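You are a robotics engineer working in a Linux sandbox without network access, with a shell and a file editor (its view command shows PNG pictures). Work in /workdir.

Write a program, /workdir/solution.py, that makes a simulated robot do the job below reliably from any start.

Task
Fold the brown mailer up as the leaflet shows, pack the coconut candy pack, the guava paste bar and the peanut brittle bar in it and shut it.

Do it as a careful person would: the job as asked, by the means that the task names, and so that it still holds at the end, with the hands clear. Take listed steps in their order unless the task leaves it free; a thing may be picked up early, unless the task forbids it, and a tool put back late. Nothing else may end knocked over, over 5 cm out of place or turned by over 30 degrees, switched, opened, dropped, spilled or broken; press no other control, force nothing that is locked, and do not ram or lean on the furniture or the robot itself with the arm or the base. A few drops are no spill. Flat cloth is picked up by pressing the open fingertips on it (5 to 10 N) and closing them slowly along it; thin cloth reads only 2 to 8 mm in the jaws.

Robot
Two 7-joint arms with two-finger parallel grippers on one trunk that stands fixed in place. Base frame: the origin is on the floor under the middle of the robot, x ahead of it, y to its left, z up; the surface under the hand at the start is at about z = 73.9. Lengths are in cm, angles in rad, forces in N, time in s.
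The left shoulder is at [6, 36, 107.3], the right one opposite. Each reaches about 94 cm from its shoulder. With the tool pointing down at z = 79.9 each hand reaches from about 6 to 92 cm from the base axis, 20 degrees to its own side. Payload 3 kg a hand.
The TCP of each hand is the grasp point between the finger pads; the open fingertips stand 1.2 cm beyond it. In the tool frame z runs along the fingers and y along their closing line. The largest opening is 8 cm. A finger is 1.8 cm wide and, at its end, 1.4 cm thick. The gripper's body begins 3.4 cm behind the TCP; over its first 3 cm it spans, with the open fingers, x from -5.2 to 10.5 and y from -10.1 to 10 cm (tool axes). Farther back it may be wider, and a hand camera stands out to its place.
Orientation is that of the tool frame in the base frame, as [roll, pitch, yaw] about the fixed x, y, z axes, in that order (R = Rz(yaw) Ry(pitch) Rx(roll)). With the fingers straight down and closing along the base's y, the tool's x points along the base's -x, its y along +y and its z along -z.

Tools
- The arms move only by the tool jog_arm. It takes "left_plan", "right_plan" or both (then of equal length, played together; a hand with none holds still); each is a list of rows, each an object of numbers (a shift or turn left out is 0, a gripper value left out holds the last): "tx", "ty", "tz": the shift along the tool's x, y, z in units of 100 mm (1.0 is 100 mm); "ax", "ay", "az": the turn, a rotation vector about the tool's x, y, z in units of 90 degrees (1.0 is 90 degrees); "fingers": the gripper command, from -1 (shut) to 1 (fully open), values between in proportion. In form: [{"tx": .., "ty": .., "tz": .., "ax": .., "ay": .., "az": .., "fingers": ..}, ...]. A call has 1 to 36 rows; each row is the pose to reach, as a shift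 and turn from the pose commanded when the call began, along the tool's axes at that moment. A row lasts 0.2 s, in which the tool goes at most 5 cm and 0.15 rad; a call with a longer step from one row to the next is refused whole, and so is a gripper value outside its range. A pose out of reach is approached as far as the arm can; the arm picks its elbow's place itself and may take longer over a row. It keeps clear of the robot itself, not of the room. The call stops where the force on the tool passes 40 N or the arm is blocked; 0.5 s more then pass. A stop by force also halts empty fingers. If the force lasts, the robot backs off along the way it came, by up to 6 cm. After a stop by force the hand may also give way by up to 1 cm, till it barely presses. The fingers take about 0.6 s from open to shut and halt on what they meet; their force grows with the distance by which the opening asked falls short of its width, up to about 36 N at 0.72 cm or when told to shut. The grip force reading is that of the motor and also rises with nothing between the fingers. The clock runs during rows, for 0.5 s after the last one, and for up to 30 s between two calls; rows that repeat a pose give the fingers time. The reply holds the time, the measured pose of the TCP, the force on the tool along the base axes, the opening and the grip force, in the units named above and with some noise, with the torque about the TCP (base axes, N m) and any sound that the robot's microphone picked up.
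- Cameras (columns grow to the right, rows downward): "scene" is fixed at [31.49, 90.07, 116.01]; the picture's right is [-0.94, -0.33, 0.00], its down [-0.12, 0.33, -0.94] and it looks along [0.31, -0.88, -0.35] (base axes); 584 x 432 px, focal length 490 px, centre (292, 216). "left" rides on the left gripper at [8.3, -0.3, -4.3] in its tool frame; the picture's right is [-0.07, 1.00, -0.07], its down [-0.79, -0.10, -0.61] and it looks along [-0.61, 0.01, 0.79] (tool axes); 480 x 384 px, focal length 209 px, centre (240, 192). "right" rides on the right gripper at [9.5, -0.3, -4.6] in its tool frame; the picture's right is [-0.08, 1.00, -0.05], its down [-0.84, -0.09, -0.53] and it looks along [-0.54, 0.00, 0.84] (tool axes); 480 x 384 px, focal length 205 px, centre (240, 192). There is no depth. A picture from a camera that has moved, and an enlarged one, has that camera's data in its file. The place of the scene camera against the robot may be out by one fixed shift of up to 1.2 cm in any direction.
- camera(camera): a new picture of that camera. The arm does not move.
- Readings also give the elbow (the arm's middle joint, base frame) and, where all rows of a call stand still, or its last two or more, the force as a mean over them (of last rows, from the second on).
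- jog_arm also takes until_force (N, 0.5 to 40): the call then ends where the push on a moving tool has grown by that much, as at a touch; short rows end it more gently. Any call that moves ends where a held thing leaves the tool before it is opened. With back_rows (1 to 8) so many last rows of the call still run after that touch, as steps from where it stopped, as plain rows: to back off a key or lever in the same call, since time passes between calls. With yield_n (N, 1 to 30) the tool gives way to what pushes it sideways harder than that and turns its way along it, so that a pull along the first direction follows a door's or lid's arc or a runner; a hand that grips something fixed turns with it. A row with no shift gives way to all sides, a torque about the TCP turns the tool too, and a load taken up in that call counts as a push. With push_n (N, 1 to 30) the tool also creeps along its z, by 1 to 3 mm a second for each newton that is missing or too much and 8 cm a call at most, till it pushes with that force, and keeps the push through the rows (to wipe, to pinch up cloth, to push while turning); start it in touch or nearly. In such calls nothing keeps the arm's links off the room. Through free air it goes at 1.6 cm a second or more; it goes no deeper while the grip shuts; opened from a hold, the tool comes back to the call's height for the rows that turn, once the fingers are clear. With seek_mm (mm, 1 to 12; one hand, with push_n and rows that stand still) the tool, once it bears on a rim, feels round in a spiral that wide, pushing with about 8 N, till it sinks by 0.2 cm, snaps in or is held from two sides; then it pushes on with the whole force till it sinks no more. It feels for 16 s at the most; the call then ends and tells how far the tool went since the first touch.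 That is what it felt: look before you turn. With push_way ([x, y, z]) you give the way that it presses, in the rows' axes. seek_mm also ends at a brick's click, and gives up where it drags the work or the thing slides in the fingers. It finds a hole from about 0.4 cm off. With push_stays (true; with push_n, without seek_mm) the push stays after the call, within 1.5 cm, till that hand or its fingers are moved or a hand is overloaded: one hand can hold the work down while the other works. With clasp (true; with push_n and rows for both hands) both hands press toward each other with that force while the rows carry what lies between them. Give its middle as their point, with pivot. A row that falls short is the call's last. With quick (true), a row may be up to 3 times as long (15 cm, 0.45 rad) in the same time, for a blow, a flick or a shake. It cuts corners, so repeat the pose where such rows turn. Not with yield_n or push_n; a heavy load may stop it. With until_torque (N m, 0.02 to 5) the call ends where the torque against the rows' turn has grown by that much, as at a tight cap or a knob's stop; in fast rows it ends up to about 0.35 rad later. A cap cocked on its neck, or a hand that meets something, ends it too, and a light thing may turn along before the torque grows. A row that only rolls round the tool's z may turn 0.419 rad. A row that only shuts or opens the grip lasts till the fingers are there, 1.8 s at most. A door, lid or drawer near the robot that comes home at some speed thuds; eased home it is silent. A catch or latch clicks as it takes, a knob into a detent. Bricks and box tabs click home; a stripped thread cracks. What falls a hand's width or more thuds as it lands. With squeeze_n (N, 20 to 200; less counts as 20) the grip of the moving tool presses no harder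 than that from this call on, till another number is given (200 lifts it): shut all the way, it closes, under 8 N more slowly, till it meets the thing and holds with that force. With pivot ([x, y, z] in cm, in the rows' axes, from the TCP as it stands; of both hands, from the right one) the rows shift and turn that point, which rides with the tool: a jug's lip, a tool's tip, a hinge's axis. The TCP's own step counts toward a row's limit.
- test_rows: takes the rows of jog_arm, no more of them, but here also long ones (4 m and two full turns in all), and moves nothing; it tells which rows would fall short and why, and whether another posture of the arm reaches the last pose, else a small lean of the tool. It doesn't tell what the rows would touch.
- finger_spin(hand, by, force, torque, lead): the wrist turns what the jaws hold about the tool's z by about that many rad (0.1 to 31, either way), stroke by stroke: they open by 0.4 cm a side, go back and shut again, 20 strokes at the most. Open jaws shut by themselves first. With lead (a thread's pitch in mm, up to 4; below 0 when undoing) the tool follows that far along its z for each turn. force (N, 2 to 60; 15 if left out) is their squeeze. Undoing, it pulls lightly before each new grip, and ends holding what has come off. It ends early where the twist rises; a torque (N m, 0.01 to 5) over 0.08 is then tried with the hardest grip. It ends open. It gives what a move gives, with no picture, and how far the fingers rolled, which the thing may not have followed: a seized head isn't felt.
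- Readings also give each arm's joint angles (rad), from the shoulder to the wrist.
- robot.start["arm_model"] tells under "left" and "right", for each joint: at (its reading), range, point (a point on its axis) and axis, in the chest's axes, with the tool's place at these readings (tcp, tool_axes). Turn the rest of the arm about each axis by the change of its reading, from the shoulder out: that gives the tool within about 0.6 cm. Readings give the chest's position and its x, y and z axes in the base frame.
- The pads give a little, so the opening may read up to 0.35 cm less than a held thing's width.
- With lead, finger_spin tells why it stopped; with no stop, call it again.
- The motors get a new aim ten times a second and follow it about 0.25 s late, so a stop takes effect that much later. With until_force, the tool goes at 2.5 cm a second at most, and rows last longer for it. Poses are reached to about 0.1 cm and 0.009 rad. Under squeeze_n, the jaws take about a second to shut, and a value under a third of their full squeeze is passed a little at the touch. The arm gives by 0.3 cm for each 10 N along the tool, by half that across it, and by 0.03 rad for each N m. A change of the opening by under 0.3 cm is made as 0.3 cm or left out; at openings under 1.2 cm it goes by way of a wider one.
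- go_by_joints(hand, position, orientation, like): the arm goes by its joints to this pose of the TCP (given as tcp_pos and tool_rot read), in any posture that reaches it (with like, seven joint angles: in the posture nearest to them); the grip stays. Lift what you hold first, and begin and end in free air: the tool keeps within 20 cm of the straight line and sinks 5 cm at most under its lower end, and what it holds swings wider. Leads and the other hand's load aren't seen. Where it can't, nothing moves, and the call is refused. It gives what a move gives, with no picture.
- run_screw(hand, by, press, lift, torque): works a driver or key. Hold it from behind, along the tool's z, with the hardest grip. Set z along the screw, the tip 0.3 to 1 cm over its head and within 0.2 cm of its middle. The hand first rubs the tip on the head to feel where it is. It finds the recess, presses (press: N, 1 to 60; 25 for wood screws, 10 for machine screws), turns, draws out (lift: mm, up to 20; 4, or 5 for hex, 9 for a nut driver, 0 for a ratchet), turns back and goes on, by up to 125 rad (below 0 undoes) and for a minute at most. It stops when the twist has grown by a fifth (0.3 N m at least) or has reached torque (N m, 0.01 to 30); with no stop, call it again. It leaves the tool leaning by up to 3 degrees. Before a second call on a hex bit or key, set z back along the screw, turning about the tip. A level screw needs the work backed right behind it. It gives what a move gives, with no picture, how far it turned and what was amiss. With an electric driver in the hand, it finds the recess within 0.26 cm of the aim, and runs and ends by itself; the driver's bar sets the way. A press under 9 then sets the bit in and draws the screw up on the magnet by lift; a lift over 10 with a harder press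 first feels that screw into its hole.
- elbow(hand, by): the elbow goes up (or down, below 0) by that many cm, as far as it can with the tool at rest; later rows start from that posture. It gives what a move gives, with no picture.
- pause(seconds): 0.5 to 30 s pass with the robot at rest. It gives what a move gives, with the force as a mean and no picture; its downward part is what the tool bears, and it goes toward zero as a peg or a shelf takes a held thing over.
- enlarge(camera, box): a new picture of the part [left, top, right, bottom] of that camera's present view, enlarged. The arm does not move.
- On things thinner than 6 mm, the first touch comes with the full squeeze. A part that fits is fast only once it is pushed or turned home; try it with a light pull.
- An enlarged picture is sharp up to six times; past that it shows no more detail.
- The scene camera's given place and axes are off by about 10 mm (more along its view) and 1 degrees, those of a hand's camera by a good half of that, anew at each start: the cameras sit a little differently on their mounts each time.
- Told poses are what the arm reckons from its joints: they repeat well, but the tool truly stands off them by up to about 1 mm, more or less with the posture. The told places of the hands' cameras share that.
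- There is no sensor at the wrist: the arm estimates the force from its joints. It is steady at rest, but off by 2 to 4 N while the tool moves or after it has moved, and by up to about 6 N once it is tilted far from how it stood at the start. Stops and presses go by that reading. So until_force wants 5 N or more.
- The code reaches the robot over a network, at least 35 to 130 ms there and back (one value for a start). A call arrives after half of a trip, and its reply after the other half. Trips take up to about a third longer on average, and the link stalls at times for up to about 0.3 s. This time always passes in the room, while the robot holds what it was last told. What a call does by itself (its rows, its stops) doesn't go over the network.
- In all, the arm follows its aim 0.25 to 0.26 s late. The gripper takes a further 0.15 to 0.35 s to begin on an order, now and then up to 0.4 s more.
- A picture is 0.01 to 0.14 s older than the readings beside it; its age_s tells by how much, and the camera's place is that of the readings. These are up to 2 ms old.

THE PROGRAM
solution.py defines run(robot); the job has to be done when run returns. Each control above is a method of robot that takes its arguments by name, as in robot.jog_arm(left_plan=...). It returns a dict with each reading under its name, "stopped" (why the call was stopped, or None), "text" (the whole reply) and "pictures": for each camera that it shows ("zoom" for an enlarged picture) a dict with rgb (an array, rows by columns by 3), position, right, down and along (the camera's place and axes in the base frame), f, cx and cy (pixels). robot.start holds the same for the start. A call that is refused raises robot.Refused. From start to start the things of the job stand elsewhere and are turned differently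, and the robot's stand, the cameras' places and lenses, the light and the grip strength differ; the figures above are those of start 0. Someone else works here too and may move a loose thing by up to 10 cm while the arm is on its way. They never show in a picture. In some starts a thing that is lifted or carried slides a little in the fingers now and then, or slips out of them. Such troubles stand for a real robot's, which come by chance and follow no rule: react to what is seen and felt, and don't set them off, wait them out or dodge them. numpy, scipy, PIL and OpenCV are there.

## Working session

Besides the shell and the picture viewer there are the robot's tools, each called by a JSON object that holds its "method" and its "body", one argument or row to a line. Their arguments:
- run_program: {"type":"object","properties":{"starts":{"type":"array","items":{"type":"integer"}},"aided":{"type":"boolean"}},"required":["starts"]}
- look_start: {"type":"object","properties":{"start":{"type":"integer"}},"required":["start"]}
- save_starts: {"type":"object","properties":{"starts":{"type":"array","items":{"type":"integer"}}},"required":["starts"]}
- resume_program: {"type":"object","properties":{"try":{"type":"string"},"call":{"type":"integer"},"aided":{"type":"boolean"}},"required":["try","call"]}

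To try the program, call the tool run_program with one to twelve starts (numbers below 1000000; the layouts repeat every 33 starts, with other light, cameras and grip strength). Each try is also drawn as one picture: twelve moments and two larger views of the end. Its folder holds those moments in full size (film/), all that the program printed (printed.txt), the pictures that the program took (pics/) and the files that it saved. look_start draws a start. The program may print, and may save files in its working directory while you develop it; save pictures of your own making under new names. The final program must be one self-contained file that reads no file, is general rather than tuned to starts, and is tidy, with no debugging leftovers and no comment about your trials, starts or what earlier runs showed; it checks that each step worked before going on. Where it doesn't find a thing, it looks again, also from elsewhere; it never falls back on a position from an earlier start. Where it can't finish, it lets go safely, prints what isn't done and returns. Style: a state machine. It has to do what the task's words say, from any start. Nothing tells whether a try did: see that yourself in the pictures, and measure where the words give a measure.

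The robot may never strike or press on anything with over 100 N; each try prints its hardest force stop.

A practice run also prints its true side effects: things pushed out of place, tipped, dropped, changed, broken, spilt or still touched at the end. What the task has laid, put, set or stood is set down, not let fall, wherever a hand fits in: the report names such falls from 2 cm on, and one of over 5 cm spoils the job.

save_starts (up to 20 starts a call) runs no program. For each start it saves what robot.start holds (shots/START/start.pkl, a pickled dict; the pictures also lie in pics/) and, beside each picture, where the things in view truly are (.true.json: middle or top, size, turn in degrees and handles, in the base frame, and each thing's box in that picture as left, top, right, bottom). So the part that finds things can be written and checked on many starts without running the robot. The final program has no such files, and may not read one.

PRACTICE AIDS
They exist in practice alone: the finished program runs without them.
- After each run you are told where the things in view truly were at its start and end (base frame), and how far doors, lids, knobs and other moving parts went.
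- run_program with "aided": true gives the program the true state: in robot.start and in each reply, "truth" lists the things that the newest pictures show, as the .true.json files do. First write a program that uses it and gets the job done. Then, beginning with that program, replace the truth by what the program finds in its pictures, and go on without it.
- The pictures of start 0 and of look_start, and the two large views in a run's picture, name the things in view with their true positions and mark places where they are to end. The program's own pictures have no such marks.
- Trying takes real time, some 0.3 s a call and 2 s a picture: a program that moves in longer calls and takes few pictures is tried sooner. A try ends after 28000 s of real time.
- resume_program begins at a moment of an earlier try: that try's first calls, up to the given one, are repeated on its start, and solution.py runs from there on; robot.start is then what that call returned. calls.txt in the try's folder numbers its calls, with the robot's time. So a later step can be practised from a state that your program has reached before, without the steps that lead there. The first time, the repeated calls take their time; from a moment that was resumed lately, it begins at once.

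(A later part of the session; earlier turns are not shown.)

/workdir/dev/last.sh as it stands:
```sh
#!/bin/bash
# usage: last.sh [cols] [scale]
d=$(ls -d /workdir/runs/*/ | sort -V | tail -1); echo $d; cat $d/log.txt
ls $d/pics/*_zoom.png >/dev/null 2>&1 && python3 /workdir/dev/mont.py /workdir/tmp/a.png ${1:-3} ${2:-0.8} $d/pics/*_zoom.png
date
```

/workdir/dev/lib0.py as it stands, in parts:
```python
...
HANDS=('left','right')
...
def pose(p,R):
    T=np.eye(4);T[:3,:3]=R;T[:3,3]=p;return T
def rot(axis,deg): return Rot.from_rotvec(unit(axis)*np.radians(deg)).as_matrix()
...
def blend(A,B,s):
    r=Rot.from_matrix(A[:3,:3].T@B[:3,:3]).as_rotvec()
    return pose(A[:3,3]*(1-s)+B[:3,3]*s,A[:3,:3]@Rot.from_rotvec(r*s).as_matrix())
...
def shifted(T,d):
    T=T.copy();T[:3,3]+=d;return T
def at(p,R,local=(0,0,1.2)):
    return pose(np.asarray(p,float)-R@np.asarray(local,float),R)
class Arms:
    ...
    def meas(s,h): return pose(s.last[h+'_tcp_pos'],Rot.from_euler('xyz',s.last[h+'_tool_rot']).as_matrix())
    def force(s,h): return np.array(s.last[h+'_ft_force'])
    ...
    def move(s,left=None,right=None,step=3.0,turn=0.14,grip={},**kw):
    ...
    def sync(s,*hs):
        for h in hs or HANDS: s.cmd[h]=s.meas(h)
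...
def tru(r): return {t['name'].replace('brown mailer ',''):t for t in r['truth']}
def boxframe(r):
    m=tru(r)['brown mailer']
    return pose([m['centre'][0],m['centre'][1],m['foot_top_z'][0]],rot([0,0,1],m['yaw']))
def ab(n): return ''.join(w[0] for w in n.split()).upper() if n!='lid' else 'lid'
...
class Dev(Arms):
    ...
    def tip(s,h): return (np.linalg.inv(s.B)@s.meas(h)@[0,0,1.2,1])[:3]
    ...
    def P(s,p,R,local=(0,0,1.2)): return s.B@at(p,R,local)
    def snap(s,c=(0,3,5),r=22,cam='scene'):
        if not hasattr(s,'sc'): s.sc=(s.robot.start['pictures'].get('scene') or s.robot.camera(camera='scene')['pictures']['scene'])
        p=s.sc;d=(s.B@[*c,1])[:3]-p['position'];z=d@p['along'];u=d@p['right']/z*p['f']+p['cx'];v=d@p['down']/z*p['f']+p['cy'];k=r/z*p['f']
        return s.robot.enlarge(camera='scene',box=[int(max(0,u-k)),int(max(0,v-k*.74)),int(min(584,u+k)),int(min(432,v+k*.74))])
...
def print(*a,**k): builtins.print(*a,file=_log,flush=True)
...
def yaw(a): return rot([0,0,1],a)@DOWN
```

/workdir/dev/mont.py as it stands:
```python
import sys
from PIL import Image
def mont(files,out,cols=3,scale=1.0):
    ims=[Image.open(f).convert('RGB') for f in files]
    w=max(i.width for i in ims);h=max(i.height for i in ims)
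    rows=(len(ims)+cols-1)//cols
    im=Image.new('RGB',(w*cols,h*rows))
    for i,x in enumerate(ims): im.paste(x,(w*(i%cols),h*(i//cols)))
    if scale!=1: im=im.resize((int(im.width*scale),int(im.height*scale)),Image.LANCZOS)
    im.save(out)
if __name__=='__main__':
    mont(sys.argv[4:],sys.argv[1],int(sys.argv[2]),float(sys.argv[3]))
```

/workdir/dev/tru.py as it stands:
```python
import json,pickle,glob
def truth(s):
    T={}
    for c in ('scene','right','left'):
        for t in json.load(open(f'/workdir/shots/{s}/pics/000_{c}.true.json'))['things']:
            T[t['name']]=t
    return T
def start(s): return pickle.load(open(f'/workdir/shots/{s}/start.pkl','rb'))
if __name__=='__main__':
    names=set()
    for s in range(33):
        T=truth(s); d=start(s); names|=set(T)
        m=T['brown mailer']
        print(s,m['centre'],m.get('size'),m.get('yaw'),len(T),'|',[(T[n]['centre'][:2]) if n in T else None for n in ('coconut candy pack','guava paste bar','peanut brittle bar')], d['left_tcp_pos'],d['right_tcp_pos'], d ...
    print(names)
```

```bash
cd /workdir && bash dev/last.sh 2 1
```

```text
/workdir/runs/022_start23/
   EXTRA {'stopped in row 2 (left hand)': "the force on the tool changed by as much as was asked; the commanded pose now lies on the row's line, as far along as the tool got"}
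   STOP stopped in row 2 (left hand): the force on the tool changed by as much as was asked; the commanded pose now lies on the row's line, as far along as the tool got []
a 10 l [ -8.05 -11.04  -0.06] F[-1.5 -1.4  3.4] w0.0 r [ 8.   -0.01  0.33] F[-0.4 -0.6  3.4] w0.0 FW=-4 | [34.8, -12.7, 73.3] yaw -90.0 tilt 0
   EXTRA {'stopped in row 3 (left hand)': "the force on the tool changed by as much as was asked; the commanded pose now lies on the row's line, as far along as the tool got"}
   STOP stopped in row 3 (left hand): the force on the tool changed by as much as was asked; the commanded pose now lies on the row's line, as far along as the tool got []
a 30 l [ -8.   -10.77  -0.61] F[ 0.6 -1.8  4.4] w0.0 r [ 8.04 -0.08  0.5 ] F[-0.7 -1.1  4. ] w0.0 FW=-13 | [34.9, -12.8, 73.5] yaw -91.0 tilt 0
   EXTRA {'stopped in row 4 (left hand)': "the force on the tool changed by as much as was asked; the commanded pose now lies on the row's line, as far along as the tool got"}
   STOP stopped in row 4 (left hand): the force on the tool changed by as much as was asked; the commanded pose now lies on the row's line, as far along as the tool got ['left']
a 50 l [ -8.   -10.45  -1.21] F[ 1.1 -3.8  2.5] w0.0 r [ 8.1  -0.13  0.66] F[ 0.3 -0.4  2.4] w0.0 FW=-25 | [34.9, -12.9, 73.6] yaw -91.0 tilt 1
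   EXTRA {'stopped in row 3 (left hand)': "the force on the tool changed by as much as was asked; the commanded pose now lies on the row's line, as far along as the tool got"}
   STOP stopped in row 3 (left hand): the force on the tool changed by as much as was asked; the commanded pose now lies on the row's line, as far along as the tool got ['left']
a 70 l [ -8.   -10.2   -1.56] F[ 1.1 -3.9  3.4] w0.0 r [ 8.1  -0.25  0.76] F[1.4 0.6 3.6] w0.0 BW=-1 FW=-32 LBE=1 | [34.9, -12.9, 73.7] yaw -92.0 tilt 0
   EXTRA {'stopped in row 2 (left hand)': "the force on the tool changed by as much as was asked; the commanded pose now lies on the row's line, as far along as the tool got"}
   STOP stopped in row 2 (left hand): the force on the tool changed by as much as was asked; the commanded pose now lies on the row's line, as far along as the tool got ['left']
a 85 l [-8.03 -9.93 -1.66] F[-0.8 -5.4  2.3] w0.0 r [ 8.13 -0.31  0.83] F[ 1.1 -1.4  4.4] w0.0 BW=-1 FW=-35 LBE=1 | [34.9, -13.0, 73.9] yaw -92.0 tilt 0
free l [ -7.99 -12.9    1.93] F[ 1.4 -0.1 -0.4] w0.0 r [ 8.12 -0.31  0.79] F[ 0.3 -1.1  2.1] w0.0 FW=-17 LBE=1 lid=1 | [34.9, -13.0, 73.5] yaw -93.0 tilt 1
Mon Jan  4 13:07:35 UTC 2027
```

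```bash
cd /workdir && cut -c1-110 runs/017_start23/log.txt; python3 - <<'EOF'
import sys; sys.path.insert(0,'dev')
from tru import *
import numpy as np
from scipy.spatial.transform import Rotation as Rot
np.set_printoptions(precision=2,suppress=True)
for h in ('left','right'):
    L=[]
    for s in range(33):
        d=start(s);R=Rot.from_euler('xyz',d[h+'_tool_rot']).as_matrix();p=d['pictures'][h]
        L.append([*R.T@(np.array(p['position'])-d[h+'_tcp_pos']),*R.T@p['along'],p['f']])
    print(h,np.min(L,0),np.max(L,0))
EOF
```

```text
press l [-13.97  19.5    0.42] F[-3.6 -6.5 19.8] w0.0 r [20.98 19.48  9.99] F[-0.1 -1.9  1.7] w0.0 LBE=1 RLW=2
to 90 hold 0.5 86.0 91.6 [-0.91, -0.08, 2.63] [-0.2, -0.18, -0.01]
   back 30 87.5 47.1 None [-0.18, -0.11, -0.17]
to 90 hold 2 91.9 92.1 [0.19, -2.11, 2.01] [-0.07, -0.13, -0.14]
   back 30 93.3 51.4 None [0.08, 0.2, -0.05]
to 90 hold 6 101.6 92.1 [-0.42, 0.44, -0.36] [-0.17, -0.13, 0.05]
   back 30 103.0 53.1 None [0.07, -0.01, 0.01]
to 90 hold 20 125.4 92.5 [3.0, -1.52, 1.92] [-0.09, 0.2, -0.01]
   back 30 126.7 53.6 None [0.03, -0.08, -0.01]
to 90 hold 30 159.2 92.2 [-0.88, -0.46, 1.88] [-0.12, -0.18, -0.18]
   back 30 160.6 53.6 None [-0.16, -0.23, -0.12]
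to 140 hold 0.5 163.5 141.0 [-1.3, 0.61, 1.48] [-0.27, -0.25, -0.18]
   back 60 164.8 75.1 None [-0.19, -0.01, -0.03]
to 140 hold 2 169.2 141.2 [-0.78, 0.1, 2.13] [-0.1, -0.13, -0.08]
   back 60 170.5 81.0 None [-0.06, 0.07, -0.04]
to 140 hold 6 178.9 141.2 [1.54, -1.12, 1.72] [-0.04, 0.13, 0.01]
   back 60 180.2 83.7 None [-0.25, 0.28, -0.15]
to 140 hold 20 202.6 141.2 [-1.47, 0.76, 1.14] [-0.31, -0.18, 0.0]
   back 60 203.9 84.0 None [-0.11, -0.38, -0.18]
to 170 hold 10 216.4 170.1 [-0.17, -0.22, 2.06] [-0.06, 0.0, -0.16]
   back 90 218.6 102.0 None [-0.36, -0.17, -0.11]
later 224.2 102.0 [-1.59, 1.9, 1.03] [-0.36, -0.21, -0.11]
inside 226.7 102.0 None [-0.19, -0.02, -0.14]
rev 90 hold 5 234.4 90.7 [0.11, -0.07, 2.53] [-0.09, -0.08, -0.2]
   free 236.2 90.7 None [-0.24, -0.24, -0.08]
rev 70 hold 5 244.0 71.6 [-0.62, -0.35, 1.88] [-0.07, -0.11, -0.08]
   free 245.7 82.1 None [-0.06, -0.01, -0.13]
rev 50 hold 5 253.5 51.7 [0.25, -0.02, 2.25] [-0.03, 0.03, -0.14]
   free 255.2 77.3 None [-0.14, -0.21, -0.18]
rev 30 hold 0.5 258.5 31.6 [-0.32, 0.78, 2.73] [-0.09, -0.07, -0.09]
   free 260.4 60.8 None [-0.08, -0.17, -0.04]
rev 30 hold 10 273.2 31.1 [0.25, 0.92, 2.62] [-0.22, 0.04, -0.07]
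   free 274.9 55.8 None [-0.12, -0.16, -0.17]
rev 3 hold 10 287.7 2.9 [0.59, 1.09, 2.22] [-0.39, 0.15, 0.01]
   free 289.5 27.3 None [-0.21, -0.21, -0.08]
at 90 297.8 92.7 [1.37, 1.24, 2.24] [-0.25, 0.11, -0.05]
at 90 302.4 92.7 [1.33, 1.2, 2.23] [-0.24, 0.11, -0.05]
at 90 306.9 92.7 [1.34, 1.15, 2.25] [-0.26, 0.11, -0.05]
let go 312.3 71.0 [0.48, 1.93, 2.25] [-0.28, 0.03, -0.05]
let go 316.8 71.0 [0.5, 1.92, 2.21] [-0.28, 0.03, -0.06]
let go 321.4 71.0 [0.5, 1.93, 2.23] [-0.27, 0.04, -0.06]
left [  8.31  -0.41  -4.67  -0.63  -0.07   0.78 199.7 ] [  9.45   0.63  -4.18  -0.49   0.06   0.87 251.1 ]
right [  8.34  -0.62  -4.59  -0.63  -0.07   0.78 200.4 ] [  9.5    0.64  -4.01  -0.5    0.07   0.87 252.2 ]
```

```bash
cd /workdir && cat > dev/e10.py <<'EOF'
def run(robot):
    A=Dev(robot);P=A.P
    A.move(left=shifted(A.cmd['left'],[0,25,5]))
    def trial(tag,R,w,loc,p,d,dz=-.05,turn=0):
        A.B=boxframe(A.last);B0=A.B.copy();p=np.array([*p,0.])
        A.move(right=P(p+[0,0,1.5],R,loc),grip={'right':w})
        A.move(right=[P(p+[0,0,.7],R,loc),P(p+[0,0,dz],R,loc)],step=.5);f0=A.force('right');z=(np.linalg.inv(B0)@A.meas('right')@[*loc,1])[2]
        A.move(right=P(p+[*d,dz],rot([0,0,1],turn)@R,loc),step=.7,turn=.07);f1=A.force('right')
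        D=np.linalg.inv(B0)@boxframe(A.last)
        print(tag,d,turn,'->',D[:2,3],round(np.degrees(np.arctan2(D[1,0],D[0,0]))),'z',round(z,2),f0,f1)
        A.move(right=shifted(A.cmd['right'],[0,0,1.5]))
    R0=yaw(90);c=(0,0,1.2);e=(.86,0,1.2)
    trial('flat open',R0,8,c,(3,0),(3,0))
    trial('flat closed',R0,0,c,(3,0),(-3,0))
    trial('flat closed',R0,0,c,(3,0),(0,3))
    for t in (4,20):
        R=rot([0,1,0],t)@R0
        trial(f'tilt{t} open',R,8,e,(3,0),(3,0))
        trial(f'tilt{t} open',R,8,e,(3,0),(-3,0))
        trial(f'tilt{t} open',R,8,e,(3,0),(0,-3))
        trial(f'tilt{t} open hard',R,8,e,(3,0),(0,3),-.5)
    R=rot([0,1,0],25)@R0
    trial('slot',R,4.6,e,(9.25,0),(-3,0),-.3)
    trial('slot',R,4.6,e,(9.25,0),(0,0),-.3,15)
    trial('light',R0,8,c,(3,0),(3,0),.17)
EOF
cat dev/lib0.py dev/e10.py > solution.py
```

```text
(no output)
```

{"method": "run_program", "body": {
  "starts": [8],
  "aided": true
}}

```text
start 8: the program crashed; ended at 14 s after 8 calls; force stops 1, the hardest at 40 N; side effects: sweets box is still touched; picture: runs/023_start8/film.png
truly, at the start (base frame, cm): brown mailer middle [47.9, -10.7, 74.4], turned -99.0 degrees; coconut candy pack middle [54.1, -42.0, 75.1]; brown mailer inside top [48.3, -10.8, 74.5], turned -99.0 degrees; guava paste bar middle [35.3, -52.3, 75.1], turned 55.0 degrees; peanut brittle bar middle [39.0, 17.7, 75.1], turned 71.0 degrees; brown mailer left wall top middle [50.7, 6.7, 74.4], turned to 0.0 degrees (shut 90.0, open 0.0); brown mailer left outer wall middle [50.1, 2.7, 74.4], turned to -0.0 degrees (shut 90.0, open 0.0); brown mailer left inner wall middle [51.4, 10.7, 74.4], turned to 0.0 degrees (shut 90.0, open 0.0); brown mailer left front ear middle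 [40.7, 2.6, 74.4], turned to -0.0 degrees (shut 90.0, open 0.0); brown mailer left back ear middle [58.9, -0.4, 74.4], turned to 0.0 degrees (shut 90.0, open 0.0); brown mailer front wall middle [38.6, -9.2, 74.4], turned to -0.0 degrees (shut 90.0, open 0.0); brown mailer back wall middle [57.2, -12.2, 74.4], turned to -0.0 degrees (shut 90.0, open 0.0); brown mailer right inner wall middle [44.4, -32.2, 74.4], turned to 0.0 degrees (shut 90.0, open 0.0); brown mailer left lid wing middle [68.1, -2.4, 74.4], turned to 0.0 degrees (shut 90.0, open 0.0); brown mailer right wall top middle [45.0, -28.2, 74.4], turned to 0.0 degrees (shut 90.0, open 0.0); brown mailer lid middle [66.3, -13.7, 74.4], turned to -0.0 degrees (shut 90.0, open 0.0)
truly, at the end (base frame, cm): brown mailer middle [47.8, -11.4, 74.4], turned -99.0 degrees; coconut candy pack middle [54.1, -42.0, 75.1]; brown mailer inside top [48.2, -11.5, 74.5], turned -99.0 degrees; guava paste bar middle [35.3, -52.3, 75.1], turned 55.0 degrees; peanut brittle bar middle [39.0, 17.7, 75.1], turned 71.0 degrees; brown mailer front wall middle [38.6, -10.0, 74.4], turned to 0.0 degrees (shut 90.0, open 0.0); brown mailer back wall middle [57.1, -12.9, 74.4], turned to -0.0 degrees (shut 90.0, open 0.0); brown mailer right outer wall middle [45.7, -24.9, 74.4], turned to 0.0 degrees (shut 90.0, open 0.0); brown mailer right front ear middle [36.8, -21.9, 74.4], turned to 0.0 degrees (shut 90.0, open 0.0); brown mailer right back ear middle [55.1, -24.7, 74.4], turned to 0.0 degrees (shut 90.0, open 0.0); brown mailer right wall top middle [45.1, -28.9, 74.4], turned to 0.0 degrees (shut 90.0, open 0.0); brown mailer left outer wall middle [49.9, 2.0, 74.4], turned to -0.0 degrees (shut 90.0, open 0.0); brown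 mailer left front ear middle [40.6, 1.9, 74.4], turned to 0.0 degrees (shut 90.0, open 0.0); brown mailer left back ear middle [58.9, -1.0, 74.4], turned to 0.0 degrees (shut 90.0, open 0.0); brown mailer lid middle [66.3, -14.3, 74.4], turned to 0.0 degrees (shut 90.0, open 0.0); brown mailer right inner wall middle [44.5, -32.9, 74.4], turned to 0.0 degrees (shut 90.0, open 0.0)
truly, parts that move: brown mailer left wall top turns from 90 (shut) to 0 (open) degrees: 0 at the start, 0 to 0 on the way, 0 at the end; brown mailer left outer wall turns from 90 (shut) to 0 (open) degrees: -0 at the start, -0 to -0 on the way, -0 at the end; brown mailer left inner wall turns from 90 (shut) to 0 (open) degrees: 0 at the start, 0 to 0 on the way, 0 at the end; brown mailer left front ear turns from 90 (shut) to 0 (open) degrees: -0 at the start, -0 to -0 on the way, 0 at the end; brown mailer left back ear turns from 90 (shut) to 0 (open) degrees: 0 at the start, 0 to 0 on the way, 0 at the end; brown mailer front wall turns from 90 (shut) to 0 (open) degrees: -0 at the start, -0 to -0 on the way, 0 at the end; brown mailer back wall turns from 90 (shut) to 0 (open) degrees: -0 at the start, -0 to -0 on the way, -0 at the end; brown mailer right inner wall turns from 90 (shut) to 0 (open) degrees: 0 at the start, 0 to 0 on the way, 0 at the end
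Traceback (most recent call last):
  File "solution.py", line 102, in run
    trial('flat closed',R0,0,c,(3,0),(-3,0))
    ~~~~~^^^^^^^^^^^^^^^^^^^^^^^^^^^^^^^^^^^
  File "solution.py", line 96, in trial
    A.move(right=P(p+[*d,dz],rot([0,0,1],turn)@R,loc),step=.7,turn=.07);f1=A.force('right')
    ~~~~~~^^^^^^^^^^^^^^^^^^^^^^^^^^^^^^^^^^^^^^^^^^^^^^^^^^^^^^^^^^^^^
  File "solution.py", line 53, in move
    if 'until_force' not in kw and 'push_n' not in kw: raise RuntimeError('stopped')
                                                       ^^^^^^^^^^^^^^^^^^^^^^^^^^^^^
RuntimeError: stopped
```

```bash
cd /workdir && bash dev/last.sh 2 1
```

```text
/workdir/runs/023_start8/
flat open (3, 0) 0 -> [2.02 0.02] 1 z 0.4 [-3.4 -0.7 14.2] [-0.5  6.6  8.5]
   EXTRA {'stops so far': '1, the hardest at 40 N', 'stopped in row 5 (right hand)': 'the force on the tool passed its limit at 40 N (the readings are from after the stop); the commanded pose is now the measured one'}
   STOP stopped in row 5 (right hand): the force on the tool passed its limit at 40 N (the readings are from after the stop); the commanded pose is now the measured one []
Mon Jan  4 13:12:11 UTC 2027
```

```bash
cd /workdir && cat > dev/e10.py <<'EOF'
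def run(robot):
    A=Dev(robot);P=A.P
    A.move(left=shifted(A.cmd['left'],[0,25,5]))
    def trial(tag,R,w,loc,p,d,dz=.15,turn=0):
      try:
        A.B=boxframe(A.last);B0=A.B.copy();p=np.array([*p,0.])
        A.move(right=P(p+[0,0,1.5],R,loc),grip={'right':w})
        A.move(right=[P(p+[0,0,.7],R,loc),P(p+[0,0,dz],R,loc)],step=.5);o=[]
        for s in (0,.2,1):
            if s:A.move(right=P(p+[*(s*np.array(d)),dz],rot([0,0,1],s*turn)@R,loc),step=.6,turn=.07)
            D=np.linalg.inv(B0)@boxframe(A.last)
            o.append(f"{(np.linalg.inv(B0)@A.meas('right')@[*loc,1])[:3]-p} {(B0[:3,:3].T@A.force('right')).round()}")
        print(tag,d,turn,'->',D[:2,3],round(np.degrees(np.arctan2(D[1,0],D[0,0]))),*o)
      except RuntimeError: A.sync();print(tag,'stopped',A.force('right'))
      A.move(right=shifted(A.cmd['right'],[0,0,1.5]))
    R0=yaw(90);c=(0,0,1.2);e=(.86,0,1.2)
    trial('flat open',R0,8,c,(3,0),(3,0))
    trial('flat open',R0,8,c,(3,0),(-3,0))
    trial('flat closed',R0,0,c,(3,0),(-3,0))
    trial('flat closed',R0,0,c,(3,0),(0,3))
    for t in (4,20):
        R=rot([0,1,0],t)@R0
        trial(f'tilt{t} open',R,8,e,(3,0),(3,0))
        trial(f'tilt{t} open',R,8,e,(3,0),(-3,0))
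        trial(f'tilt{t} open',R,8,e,(3,0),(0,-3))
        trial(f'tilt{t} open hard',R,8,e,(3,0),(0,3),-.1)
    R=rot([0,1,0],25)@R0
    trial('slot',R,4.6,e,(9.25,0),(-3,0),-.1)
    trial('slot',R,4.6,e,(9.25,0),(0,0),-.1,15)
EOF
cat dev/lib0.py dev/e10.py > solution.py
```

```text
(no output)
```

{"method": "run_program", "body": {
  "starts": [8],
  "aided": true
}}

```text
start 8: the program ran to its end; ended at 79 s after 71 calls; force stops 0; side effects: the hand isn't clear of sweets box; picture: runs/024_start8/film.png
truly, at the start (base frame, cm): brown mailer middle [47.9, -10.7, 74.4], turned -99.0 degrees; coconut candy pack middle [54.1, -42.0, 75.1]; brown mailer inside top [48.3, -10.8, 74.5], turned -99.0 degrees; guava paste bar middle [35.3, -52.3, 75.1], turned 55.0 degrees; peanut brittle bar middle [39.0, 17.7, 75.1], turned 71.0 degrees; brown mailer left wall top middle [50.7, 6.7, 74.4], turned to 0.0 degrees (shut 90.0, open 0.0); brown mailer left outer wall middle [50.1, 2.7, 74.4], turned to -0.0 degrees (shut 90.0, open 0.0); brown mailer left inner wall middle [51.4, 10.7, 74.4], turned to 0.0 degrees (shut 90.0, open 0.0); brown mailer left front ear middle [40.7, 2.6, 74.4], turned to -0.0 degrees (shut 90.0, open 0.0); brown mailer left back ear middle [58.9, -0.4, 74.4], turned to 0.0 degrees (shut 90.0, open 0.0); brown mailer front wall middle [38.6, -9.2, 74.4], turned to -0.0 degrees (shut 90.0, open 0.0); brown mailer back wall middle [57.2, -12.2, 74.4], turned to -0.0 degrees (shut 90.0, open 0.0); brown mailer right inner wall middle [44.4, -32.2, 74.4], turned to 0.0 degrees (shut 90.0, open 0.0); brown mailer left lid wing middle [68.1, -2.4, 74.4], turned to 0.0 degrees (shut 90.0, open 0.0); brown mailer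 right wall top middle [45.0, -28.2, 74.4], turned to 0.0 degrees (shut 90.0, open 0.0); brown mailer lid middle [66.3, -13.7, 74.4], turned to -0.0 degrees (shut 90.0, open 0.0)
truly, at the end (base frame, cm): brown mailer middle [51.1, -7.4, 74.4], turned -95.0 degrees; coconut candy pack middle [54.1, -42.2, 75.1]; brown mailer inside top [51.5, -7.4, 74.5], turned -95.0 degrees; guava paste bar middle [35.3, -52.3, 75.1], turned 55.0 degrees; peanut brittle bar middle [39.0, 17.7, 75.1], turned 71.0 degrees; brown mailer right outer wall middle [49.8, -20.9, 74.4], turned to 0.0 degrees (shut 90.0, open 0.0); brown mailer right wall top middle [49.5, -25.0, 74.4], turned to 0.0 degrees (shut 90.0, open 0.0); brown mailer right front ear middle [40.8, -18.5, 74.4], turned to 0.0 degrees (shut 90.0, open 0.0); brown mailer right back ear middle [59.2, -20.2, 74.4], turned to 0.0 degrees (shut 90.0, open 0.0); brown mailer front wall middle [41.8, -6.5, 74.4], turned to 0.0 degrees (shut 90.0, open 0.0); brown mailer right inner wall middle [49.1, -29.0, 74.4], turned to -0.0 degrees (shut 90.0, open 0.0); brown mailer back wall middle [60.5, -8.3, 74.4], turned to -0.0 degrees (shut 90.0, open 0.0); brown mailer right lid wing middle [68.5, -20.6, 74.4], turned to 0.0 degrees (shut 90.0, open 0.0); brown mailer lid middle [69.7, -9.1, 74.4], turned to -0.0 degrees (shut 90.0, open 0.0); brown mailer left outer wall middle [52.4, 6.2, 74.4], turned to -0.0 degrees (shut 90.0, open 0.0); brown mailer left front ear middle [43.0, 5.5, 74.4], turned to 0.0 degrees (shut 90.0, open 0.0)
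truly, parts that move: brown mailer left wall top turns from 90 (shut) to 0 (open) degrees: 0 at the start, 0 to 0 on the way, 0 at the end; brown mailer left outer wall turns from 90 (shut) to 0 (open) degrees: -0 at the start, -0 to -0 on the way, -0 at the end; brown mailer left inner wall turns from 90 (shut) to 0 (open) degrees: 0 at the start, 0 to 0 on the way, 0 at the end; brown mailer left front ear turns from 90 (shut) to 0 (open) degrees: -0 at the start, -0 to -0 on the way, 0 at the end; brown mailer left back ear turns from 90 (shut) to 0 (open) degrees: 0 at the start, 0 to 0 on the way, 0 at the end; brown mailer front wall turns from 90 (shut) to 0 (open) degrees: -0 at the start, -0 to -0 on the way, 0 at the end; brown mailer back wall turns from 90 (shut) to 0 (open) degrees: -0 at the start, -0 to -0 on the way, -0 at the end; brown mailer right inner wall turns from 90 (shut) to 0 (open) degrees: 0 at the start, 0 to 0 on the way, -0 at the end
```

```bash
cd /workdir && bash dev/last.sh 2 1
```

```text
/workdir/runs/024_start8/
flat open (3, 0) 0 -> [ 1.73 -0.03] 1 [-0.02  0.02  0.41] [ 1. -1.  9.] [0.43 0.03 0.39] [-2. -0.  4.] [2.89 0.   0.37] [-4. -0. 10.]
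flat open (-3, 0) 0 -> [-1.33  0.12] -1 [0.02 0.03 0.38] [ 3. -4.  8.] [-0.61  0.02  0.37] [ 2. -2.  7.] [-3.04 -0.05  0.37] [ 3. -1.  7.]
flat closed (-3, 0) 0 -> [-1.33  0.09] -1 [-0.04 -0.02  0.39] [ 0. -4.  9.] [-0.56  0.01  0.38] [ 3. -0.  7.] [-3.01 -0.01  0.39] [ 3. -1.  8.]
flat closed (0, 3) 0 -> [-0.02  1.82] 1 [-0.   -0.02  0.38] [ 2. -4.  7.] [-0.03  0.57  0.39] [ 3. -3.  7.] [-0.07  2.96  0.37] [ 1. -5.  5.]
tilt4 open (3, 0) 0 -> [1.41 0.02] 1 [-0.03 -0.03  0.38] [ 1. -3.  7.] [ 0.44 -0.    0.38] [-1. -3.  5.] [2.91 0.03 0.37] [-5. -2.  5.]
tilt4 open (-3, 0) 0 -> [-1.33  0.12] -1 [-0.06  0.03  0.38] [ 2. -1.  7.] [-0.65  0.01  0.38] [4. 0. 7.] [-3.02  0.02  0.4 ] [3. 1. 8.]
tilt4 open (0, -3) 0 -> [-0.11 -1.23] 0 [-0.   -0.02  0.37] [ 2. -3.  8.] [-0.09 -0.58  0.38] [1. 1. 8.] [-0.08 -2.95  0.36] [-1.  2.  6.]
tilt4 open hard (0, 3) 0 -> [-0.14  1.5 ] 0 [-0.02 -0.02  0.37] [ 2. -4. 14.] [-0.11  0.51  0.37] [-0. -9. 15.] [-0.12  2.93  0.36] [ 0. -7. 14.]
tilt20 open (3, 0) 0 -> [1.51 0.04] 1 [-0.01  0.01  0.36] [ 1. -2.  7.] [ 0.45 -0.    0.38] [-5.  0.  5.] [ 2.91 -0.03  0.39] [-4. -0.  5.]
tilt20 open (-3, 0) 0 -> [-1.84  0.15] -1 [-0.02 -0.04  0.39] [ 0. -0.  7.] [-0.57  0.04  0.39] [ 4. -1.  7.] [-2.97  0.02  0.38] [4. 1. 5.]
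tilt20 open (0, -3) 0 -> [-0.11 -1.23] -1 [-0.02 -0.02  0.38] [-0. -0.  8.] [-0.01 -0.52  0.39] [-1.  2.  7.] [-0.05 -2.96  0.4 ] [-2.  3.  4.]
tilt20 open hard (0, 3) 0 -> [-0.08  1.61] 1 [0.   0.   0.36] [ 1. -4. 14.] [-0.04  0.38  0.37] [ 1. -7. 15.] [-0.08  2.83  0.38] [-1. -6. 11.]
slot (-3, 0) 0 -> [-2.48  0.32] -1 [-0.01 -0.03  0.21] [-2. -3. 11.] [-0.42  0.05  0.25] [ 5. -4. 10.] [-2.78  0.07  0.36] [ 7. -1. 15.]
slot (0, 0) 15 -> [ 0.12 -0.69] 5 [-0.04 -0.02  0.23] [-1. -1.  8.] [0.1  0.04 0.21] [-1. -3.  9.] [-0.08  0.08  0.36] [-4. -0. 15.]
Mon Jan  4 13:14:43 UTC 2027
```

```bash
cd /workdir && cat > dev/lib1.py <<'EOF'
MX=np.diag([-1.,1,1,1]);MY=np.diag([1.,-1,1,1])
X_,Y_,Z_=np.eye(3)
OTHER={'left':'right','right':'left'}
REF={'front wall':(0,-5.65),'back wall':(0,5.65),'left outer wall':(-9.82,0),'right outer wall':(9.82,0)}
FLAT={'left inner wall':(-18.02,0),'right inner wall':(18.02,0),'left wall top':(-17.33,0),'right wall top':(17.33,0),'lid':(0,13.15)}
def fitbox(r,z):
    T=tru(r);m=T['brown mailer'];a=[(0,0)];b=[m['centre'][:2]]
    for n,p in {**REF,**FLAT}.items():
        if n in T and (n in REF or abs(T[n]['pivot'][2]-m['centre'][2])<.25): a.append(p);b.append(T[n]['pivot'][:2])
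    a=np.array(a,float);b=np.array(b);A0=a-a.mean(0);B0=b-b.mean(0)
    t=np.degrees(np.arctan2((A0[:,0]*B0[:,1]-A0[:,1]*B0[:,0]).sum(),(A0*B0).sum())) if len(a)>2 else m['yaw']
    t=m['yaw']+np.clip((t-m['yaw']+180)%360-180,-.5,.5)
    R=rot(Z_,t);return pose([*(b.mean(0)-R[:2,:2]@a.mean(0)),z],R)
class D2(Dev):
    def __init__(s,robot,z=None):
        super().__init__(robot);s.seen={}
        if z: s.B=fitbox(s.last,z)
    def look(s): s.B=fitbox(s.last,s.B[2,3])
    def H(s,h,p,R,local=(0,0,1.2)):
        T=at(p,R,local);return s.B@(T if h=='right' else MX@T@MY)
    def go(s,h,path,w=None,**k): return s.move(**{h:path},grip={} if w is None else {h:w},**k)
    def up(s,h,d): s.go(h,shifted(s.cmd[h],[0,0,d]))
    def wait(s,t): s.last=s.robot.pause(seconds=t)
    def rep(s,tag,hs=HANDS):
        T=tru(s.last);m=T.get('brown mailer');o=''
        if m:
            D=np.linalg.inv(s.B)@fitbox(s.last,m['centre'][2]-.15);o=f"| {D[:3,3].round(1)} {np.degrees(np.arctan2(D[1,0],D[0,0])):.1f} t{m['tilt']}"
        ch=[]
        for n,t in sorted(T.items()):
            if 'now' in t and abs(t['now']-s.seen.get(n,0))>1.2: ch.append(f"{ab(n)}={t['now']:.0f}");s.seen[n]=t['now']
        snd=[v for k,v in s.last.items() if 'sound' in k or 'heard' in k]
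        print(tag,*[f"{h[0]}{s.tip(h).round(1)}F{(s.B[:3,:3].T@s.force(h)).round().astype(int)}" for h in hs],*ch,o,*snd)
def touch(A,h,p,R):
    A.go(h,A.H(h,[*p,1.5],R));A.go(h,[A.H(h,[*p,.5],R),A.H(h,[*p,-.25],R)],step=.4);z=A.tip(h)[2]+.01;A.up(h,1);return z
def align(A,G):
    R=yaw(90);c=np.array([14.75+.86+.15,5.8+1.33+.15])
    A.move(right=A.H('right',[*c,4],R),left=A.H('left',[*c*[1,-1],4],R),grip={'left':0,'right':0})
    zs=[touch(A,'right',c+.5,R),touch(A,'left',(c+.5)*[1,-1],R)];print('z',zs,A.B[2,3]+np.mean(zs));A.B[2,3]+=np.mean(zs)
    def both(d,z): return dict(right=A.H('right',[*c+d,z],R),left=A.H('left',[*(c+d)*[1,-1],z],R))
    A.move(**both(.5,.08),step=.5);A.move(**both(0,.08));A.rep('in')
    B0=A.B;G=pose([G[0],G[1],B0[2,3]],rot(Z_,G[2]));W=[]
    for s in np.linspace(0,1,6)[1:]: A.B=blend(B0,G,s);W.append(both(0,.08))
    A.move(**{h:[w[h] for w in W] for h in HANDS},step=1.2);A.rep('moved')
    A.move(**{h:[both(.4,.1)[h],both(.4,4)[h]] for h in HANDS});A.look()
def front(A,h,x,a,L,tilt,w,dz=.15):
    t=np.radians(a);n=dz-.15
    return A.H(h,[x,-5.65-L*np.cos(t)+n*np.sin(t),.15+L*np.sin(t)+n*np.cos(t)],rot(X_,tilt)@yaw(90),(0,w/2,1.2))
def liftfront(A):
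    RL=rot(X_,-8)@rot(Y_,8)@yaw(180);X=5
    A.move(left=A.H('left',[3,4,2],RL),right=[A.H('right',[15,-10,4],yaw(90)),front(A,'right',X,0,8.1,3,8,2)],grip={'right':8})
    A.go('left',[A.H('left',[3,4,.9],RL),A.H('left',[3,4,-.1],RL)],step=.35);A.rep('press')
    F=lambda a,L,t,dz=.09:front(A,'right',X,a,L,t,8,dz)
    A.go('right',[F(0,8.1,3),F(0,7.1,3)],step=.7);A.rep('pre')
    A.go('right',[F(a,7.05,3-.35*a) for a in (4,8,12,17,22,28)]);A.rep('up');A.wait(2)
    A.go('right',[F(28,8.3,0),F(14,8.3,3),F(0,8.1,3,.12)],step=1.5);A.rep('off')
    A.go('right',[F(0,7.3,3,.12),F(10,7.2,5),F(20,7.0,12),F(30,6.6,22),F(42,6,32),F(55,5.2,35)]);A.rep('under')
    A.go('right',front(A,'right',X,55,5.2,35,0));A.go('right',[A.cmd['right']],0);A.rep('pinch');print(A.last['right_width'])
def flip(A):
    X=5;RL=rot(Y_,10)@yaw(180)
    A.go('left',[shifted(A.cmd['left'],[0,0,2]),A.H('left',[6,21,2],RL)])
    A.go('right',[front(A,'right',X,a,5.2,90-a,0) for a in (67,78,90)]);A.rep('90')
    A.go('left',[A.H('left',[6,21,.9],RL),A.H('left',[6,21,0],RL)],step=.35);A.rep('press')
    def Q(a,c=0): t=np.radians(a);r=11.3-c;return A.H('right',[X,5.65-r*np.cos(t),5.35+r*np.sin(t)],yaw(90))
    A.go('right',[Q(a,.05) for a in range(10,71,10)]);A.rep('70');A.snap((0,8,10),28)
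    A.go('right',[Q(80,.25),Q(88,.45)]);A.rep('88')
    A.go('left',[shifted(A.cmd['left'],[0,0,4]),A.H('left',[22,12,22],yaw(150))]);A.rep('free')
    A.go('right',[Q(100,.4),Q(110,.25),Q(120,.1),Q(130)]);A.rep('130')
    A.go('right',[Q(140),Q(150),Q(162)]);A.rep('162');A.snap((0,8,10),28);A.wait(6)
    A.go('right',[Q(a) for a in range(150,89,-15)]);A.rep('90')
    A.go('right',[Q(a) for a in range(75,-1,-15)]);A.rep('0');A.snap((0,8,10),28)
EOF
cat > dev/e11.py <<'EOF'
def run(robot):
    A=D2(robot);A.look()
    align(A,(46,-6,-90));liftfront(A);flip(A)
EOF
cat dev/lib0.py dev/lib1.py dev/e11.py > solution.py; python3 -c "
import sys; sys.path.insert(0,'dev')
from tru import *
for s in range(33):
    t=truth(s).get('leaflet')
    if t: print(s,t['centre'],t.get('yaw'),t.get('size'),end=' | ')
"
```

```text
5 [80.1, 20.0, 88.2] -118.0 [42.0, 19.3, 26.5] | 11 [73.6, 40.0, 87.3] -95.0 [42.0, 19.3, 26.5] | 21 [65.9, 53.5, 87.6] -68.0 [42.0, 19.3, 26.5] | 24 [86.0, 22.5, 87.6] -86.0 [42.0, 19.3, 26.5] | 29 [84.2, 33.2, 88.1] -96.0 [42.0, 19.3, 26.5] | 30 [72.7, 40.2, 88.2] -60.0 [42.0, 19.3, 26.5] | 31 [89.8, 42.9, 87.9] -88.0 [42.0, 19.3, 26.5] | 
```

```bash
cd /workdir && sed -i 's/(46,-6,-90)/(49,-7,-90)/' dev/e11.py && cat dev/lib0.py dev/lib1.py dev/e11.py > solution.py
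```

```text
(no output)
```

{"method": "run_program", "body": {
  "starts": [0],
  "aided": true
}}

```text
start 0: the program ran to its end; ended at 58 s after 34 calls; force stops 0; side effects: none; picture: runs/025_start0/film.png
truly, at the start (base frame, cm): brown mailer middle [54.9, -8.9, 74.0], turned -126.0 degrees; coconut candy pack middle [55.5, -48.6, 74.7]; brown mailer inside top [55.2, -9.1, 74.2], turned -126.0 degrees; guava paste bar middle [36.4, -34.7, 74.7], turned 133.0 degrees; peanut brittle bar middle [47.3, 25.6, 74.6], turned -139.0 degrees; brown mailer left front ear middle [54.4, 6.3, 74.0], turned to -0.0 degrees (shut 90.0, open 0.0); brown mailer front wall middle [47.3, -3.4, 74.0], turned to 0.0 degrees (shut 90.0, open 0.0); brown mailer left outer wall middle [62.8, 2.2, 74.0], turned to -0.0 degrees (shut 90.0, open 0.0); brown mailer left wall top middle [65.2, 5.5, 74.0], turned to 0.0 degrees (shut 90.0, open 0.0); brown mailer left inner wall middle [67.6, 8.8, 74.0], turned to 0.0 degrees (shut 90.0, open 0.0); brown mailer right front ear middle [40.4, -13.2, 74.0], turned to -0.0 degrees (shut 90.0, open 0.0); brown mailer right inner wall middle [42.2, -26.5, 74.0], turned to 0.0 degrees (shut 90.0, open 0.0); brown mailer right wall top middle [44.6, -23.2, 74.0], turned to 0.0 degrees (shut 90.0, open 0.0); brown mailer right back ear middle [55.4, -24.0, 74.0], turned to 0.0 degrees (shut 90.0, open 0.0); brown mailer left back ear middle [69.4, -4.5, 74.0], turned to 0.0 degrees (shut 90.0, open 0.0); brown mailer right outer wall middle [47.0, -19.9, 74.0], turned to -0.0 degrees (shut 90.0, open 0.0)
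truly, at the end (base frame, cm): brown mailer middle [49.6, -7.1, 74.0], turned -91.0 degrees; brown mailer inside top [50.0, -7.1, 74.2], turned -91.0 degrees; guava paste bar middle [36.4, -34.7, 74.7], turned 133.0 degrees; peanut brittle bar middle [47.3, 25.6, 74.6], turned -139.0 degrees; brown mailer front wall middle [40.3, -7.0, 74.1], turned to 1.0 degrees (shut 90.0, open 0.0); brown mailer right front ear middle [40.2, -19.1, 74.1], turned to 0.0 degrees (shut 90.0, open 0.0); brown mailer right outer wall middle [49.5, -20.7, 74.0], turned to -0.0 degrees (shut 90.0, open 0.0); brown mailer right wall top middle [49.4, -24.8, 74.0], turned to 0.0 degrees (shut 90.0, open 0.0); brown mailer back wall middle [59.1, -7.2, 74.0], turned to -0.0 degrees (shut 90.0, open 0.0); brown mailer right back ear middle [58.8, -19.3, 74.0], turned to 0.0 degrees (shut 90.0, open 0.0); brown mailer left front ear middle [40.5, 5.0, 74.1], turned to 0.8 degrees (shut 90.0, open 0.0); brown mailer right inner wall middle [49.4, -28.8, 74.0], turned to -0.0 degrees (shut 90.0, open 0.0); brown mailer left outer wall middle [49.8, 6.5, 74.0], turned to 0.0 degrees (shut 90.0, open 0.0); brown mailer left back ear middle [59.0, 4.8, 74.0], turned to 0.0 degrees (shut 90.0, open 0.0); brown mailer left wall top middle [49.8, 10.5, 74.0], turned to -0.0 degrees (shut 90.0, open 0.0); brown mailer lid middle [68.3, -7.3, 74.0], turned to 0.0 degrees (shut 90.0, open 0.0)
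truly, parts that move: brown mailer left front ear turns from 90 (shut) to 0 (open) degrees: -0 at the start, -0 to 0.9 on the way, 0.8 at the end; brown mailer front wall turns from 90 (shut) to 0 (open) degrees: 0 at the start, 0 to 1.1 on the way, 1 at the end; brown mailer left outer wall turns from 90 (shut) to 0 (open) degrees: -0 at the start, -0 to -0 on the way, 0 at the end; brown mailer left wall top turns from 90 (shut) to 0 (open) degrees: 0 at the start, 0 to 0 on the way, -0 at the end; brown mailer left inner wall turns from 90 (shut) to 0 (open) degrees: 0 at the start, 0 to 0 on the way, 0 at the end; brown mailer right front ear turns from 90 (shut) to 0 (open) degrees: -0 at the start, -0 to -0 on the way, 0 at the end; brown mailer right inner wall turns from 90 (shut) to 0 (open) degrees: 0 at the start, 0 to 0 on the way, -0 at the end; brown mailer right wall top turns from 90 (shut) to 0 (open) degrees: 0 at the start, 0 to 0 on the way, 0 at the end
```

```bash
cd /workdir && bash dev/last.sh 3 1
```

```text
/workdir/runs/025_start0/
z [np.float64(-0.029999900441345824), np.float64(-0.019998478073059774)] 73.8750008107428
in l[-15.7  -7.3   0.1]F[ 1  0 -1] r[15.8  7.2  0.1]F[ 1  1 -2] | [ 0.  0. -0.] -0.0 t0
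moved l[-15.7  -7.2   0.1]F[-1  0 -1] r[15.8  7.3  0.1]F[ 0 -2 -1] | [ 0.1  0.5 -0. ] -1.1 t0
press l[-3.   4.   0.4]F[-4 -7 14] r[ 5.  -9.8  2.3]F[ 1 -1 -2] | [ 0.   0.1 -0. ] 0.1 t0
pre l[-2.9  4.1  0.4]F[-3 -4 13] r[ 5.  -9.   0.3]F[ 1 -4 -1] | [ 0.   0.2 -0. ] 0.3 t0
up l[-2.9  4.2  0.4]F[-2 -3 12] r[ 5. -8.  3.]F[ 0  0 -2] | [ 0.1  0.2 -0. ] 0.5 t0
off l[-2.9  4.2  0.4]F[-2 -4 13] r[ 5.  -9.8  0.4]F[ 1 -1  0] | [ 0.1  0.2 -0. ] 0.5 t0
under l[-2.9  4.2  0.4]F[-2 -3 11] r[ 5.  -5.4  6.7]F[ 0 -3 -2] | [ 0.1  0.2 -0. ] 0.5 t0
pinch l[-2.9  4.2  0.4]F[-3 -4 12] r[ 5.  -8.7  4.5]F[-1 -1  0] | [ 0.1  0.2 -0. ] 0.4 t0
0.0
90 l[-6. 21.  2.]F[ 0 -1  0] r[ 5.1 -5.7  5.3]F[ 0 -2 -1] | [ 0.   0.2 -0. ] 0.2 t0
press l[-6.  21.1  0.4]F[ 0 -3  8] r[ 5.1 -5.7  5.4]F[-1 -3  0] | [ 0.1  0.2 -0. ] 0.5 t0
70 l[-6.  21.1  0.4]F[-1 -4  8] r[ 5.1  1.8 16. ]F[ 0 -2 -3] | [ 0.1  0.2 -0. ] 0.5 t0
88 l[-6.  21.1  0.4]F[ 0 -3  8] r[ 5.   5.2 16.2]F[ 0 -2 -1] | [ 0.1  0.2 -0. ] 0.5 t0
free l[-22.  12.  22.]F[ 1 -2 -1] r[ 5.1  5.3 16.2]F[ 0 -2  0] | [ 0.   0.2 -0. ] 0.4 t0
130 l[-21.9  12.   22. ]F[ 0 -1 -1] r[ 5.1 12.9 14. ]F[ 0 -3 -1] | [ 0.   0.2 -0. ] 0.4 t0
162 l[-22.  12.  22.]F[ 0 -2  0] r[ 5.  16.4  8.8]F[ 1  0 -1] | [ 0.   0.2 -0. ] 0.4 t0
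90 l[-22.   12.1  22. ]F[ 0 -2 -1] r[ 5.   5.6 16.7]F[-1  0 -3] | [ 0.   0.2 -0. ] 0.4 t0
0 l[-21.9  12.   22. ]F[ 1 -2 -1] r[ 5.  -5.7  5.3]F[-1  0 -1] | [ 0.   0.2 -0. ] 0.5 t0
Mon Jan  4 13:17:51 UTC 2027
```

```bash
cd /workdir && head -14 runs/025_start0/calls.txt | tr '\n' ';'; cat > dev/e12.py <<'EOF'
def run(robot):
    A=D2(robot,73.875)
    RL=rot(X_,-8)@rot(Y_,8)@yaw(180);X=2.5
    A.move(left=A.H('left',[0,4,2],RL),right=[A.H('right',[15,-10,4],yaw(90)),front(A,'right',X,0,8.1,3,8,2)],grip={'right':8})
    for ov,t,dz in ((.4,3,.07),(.7,3,.07),(.7,3,0),(.7,3,.16),(.7,6,.12),(.7,9,.19)):
      try:
        A.look()
        A.go('left',[A.H('left',[0,4,.9],RL),A.H('left',[0,4,-.45],RL)],step=.3);A.look();A.rep(f'--- {ov} {t} {dz}',['left'])
        F=lambda a,L,t,dz=dz:front(A,'right',X,a,L,t,8,dz)
        A.go('right',[F(0,8.1,t),F(0,7.45-ov,t)],step=.7);A.rep('pre')
        for a in ((2,4),(7,10),(14,18),(23,28)):
            A.go('right',[F(b,7.45-ov,t-.35*b) for b in a]);A.rep(f'up {a[1]}',['right'])
            if tru(A.last)['front wall']['now']<a[1]/2:break
        A.go('right',[F(28,9,0)]);A.rep('off',[])
        A.up('left',2)
        A.go('right',[A.H('right',[X,-16,4],yaw(90)),A.H('right',[X,-16,1],yaw(90)),A.H('right',[X,-16,.2],yaw(90))],step=.7);A.wait(3);A.up('right',2);A.rep('flat',[])
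      except RuntimeError: A.sync();A.up('right',2);A.up('left',2)
EOF
cat dev/lib0.py dev/lib1.py dev/e12.py > solution.py
```

```text
1 3.8 s jog_arm;2 4.5 s jog_arm;3 6.0 s jog_arm;4 6.8 s jog_arm;5 7.5 s jog_arm;6 9.1 s jog_arm;7 9.8 s jog_arm;8 10.7 s jog_arm;9 11.5 s jog_arm;10 15.0 s jog_arm;11 16.1 s jog_arm;12 19.9 s jog_arm;13 21.8 s jog_arm;14 23.4 s jog_arm;
```

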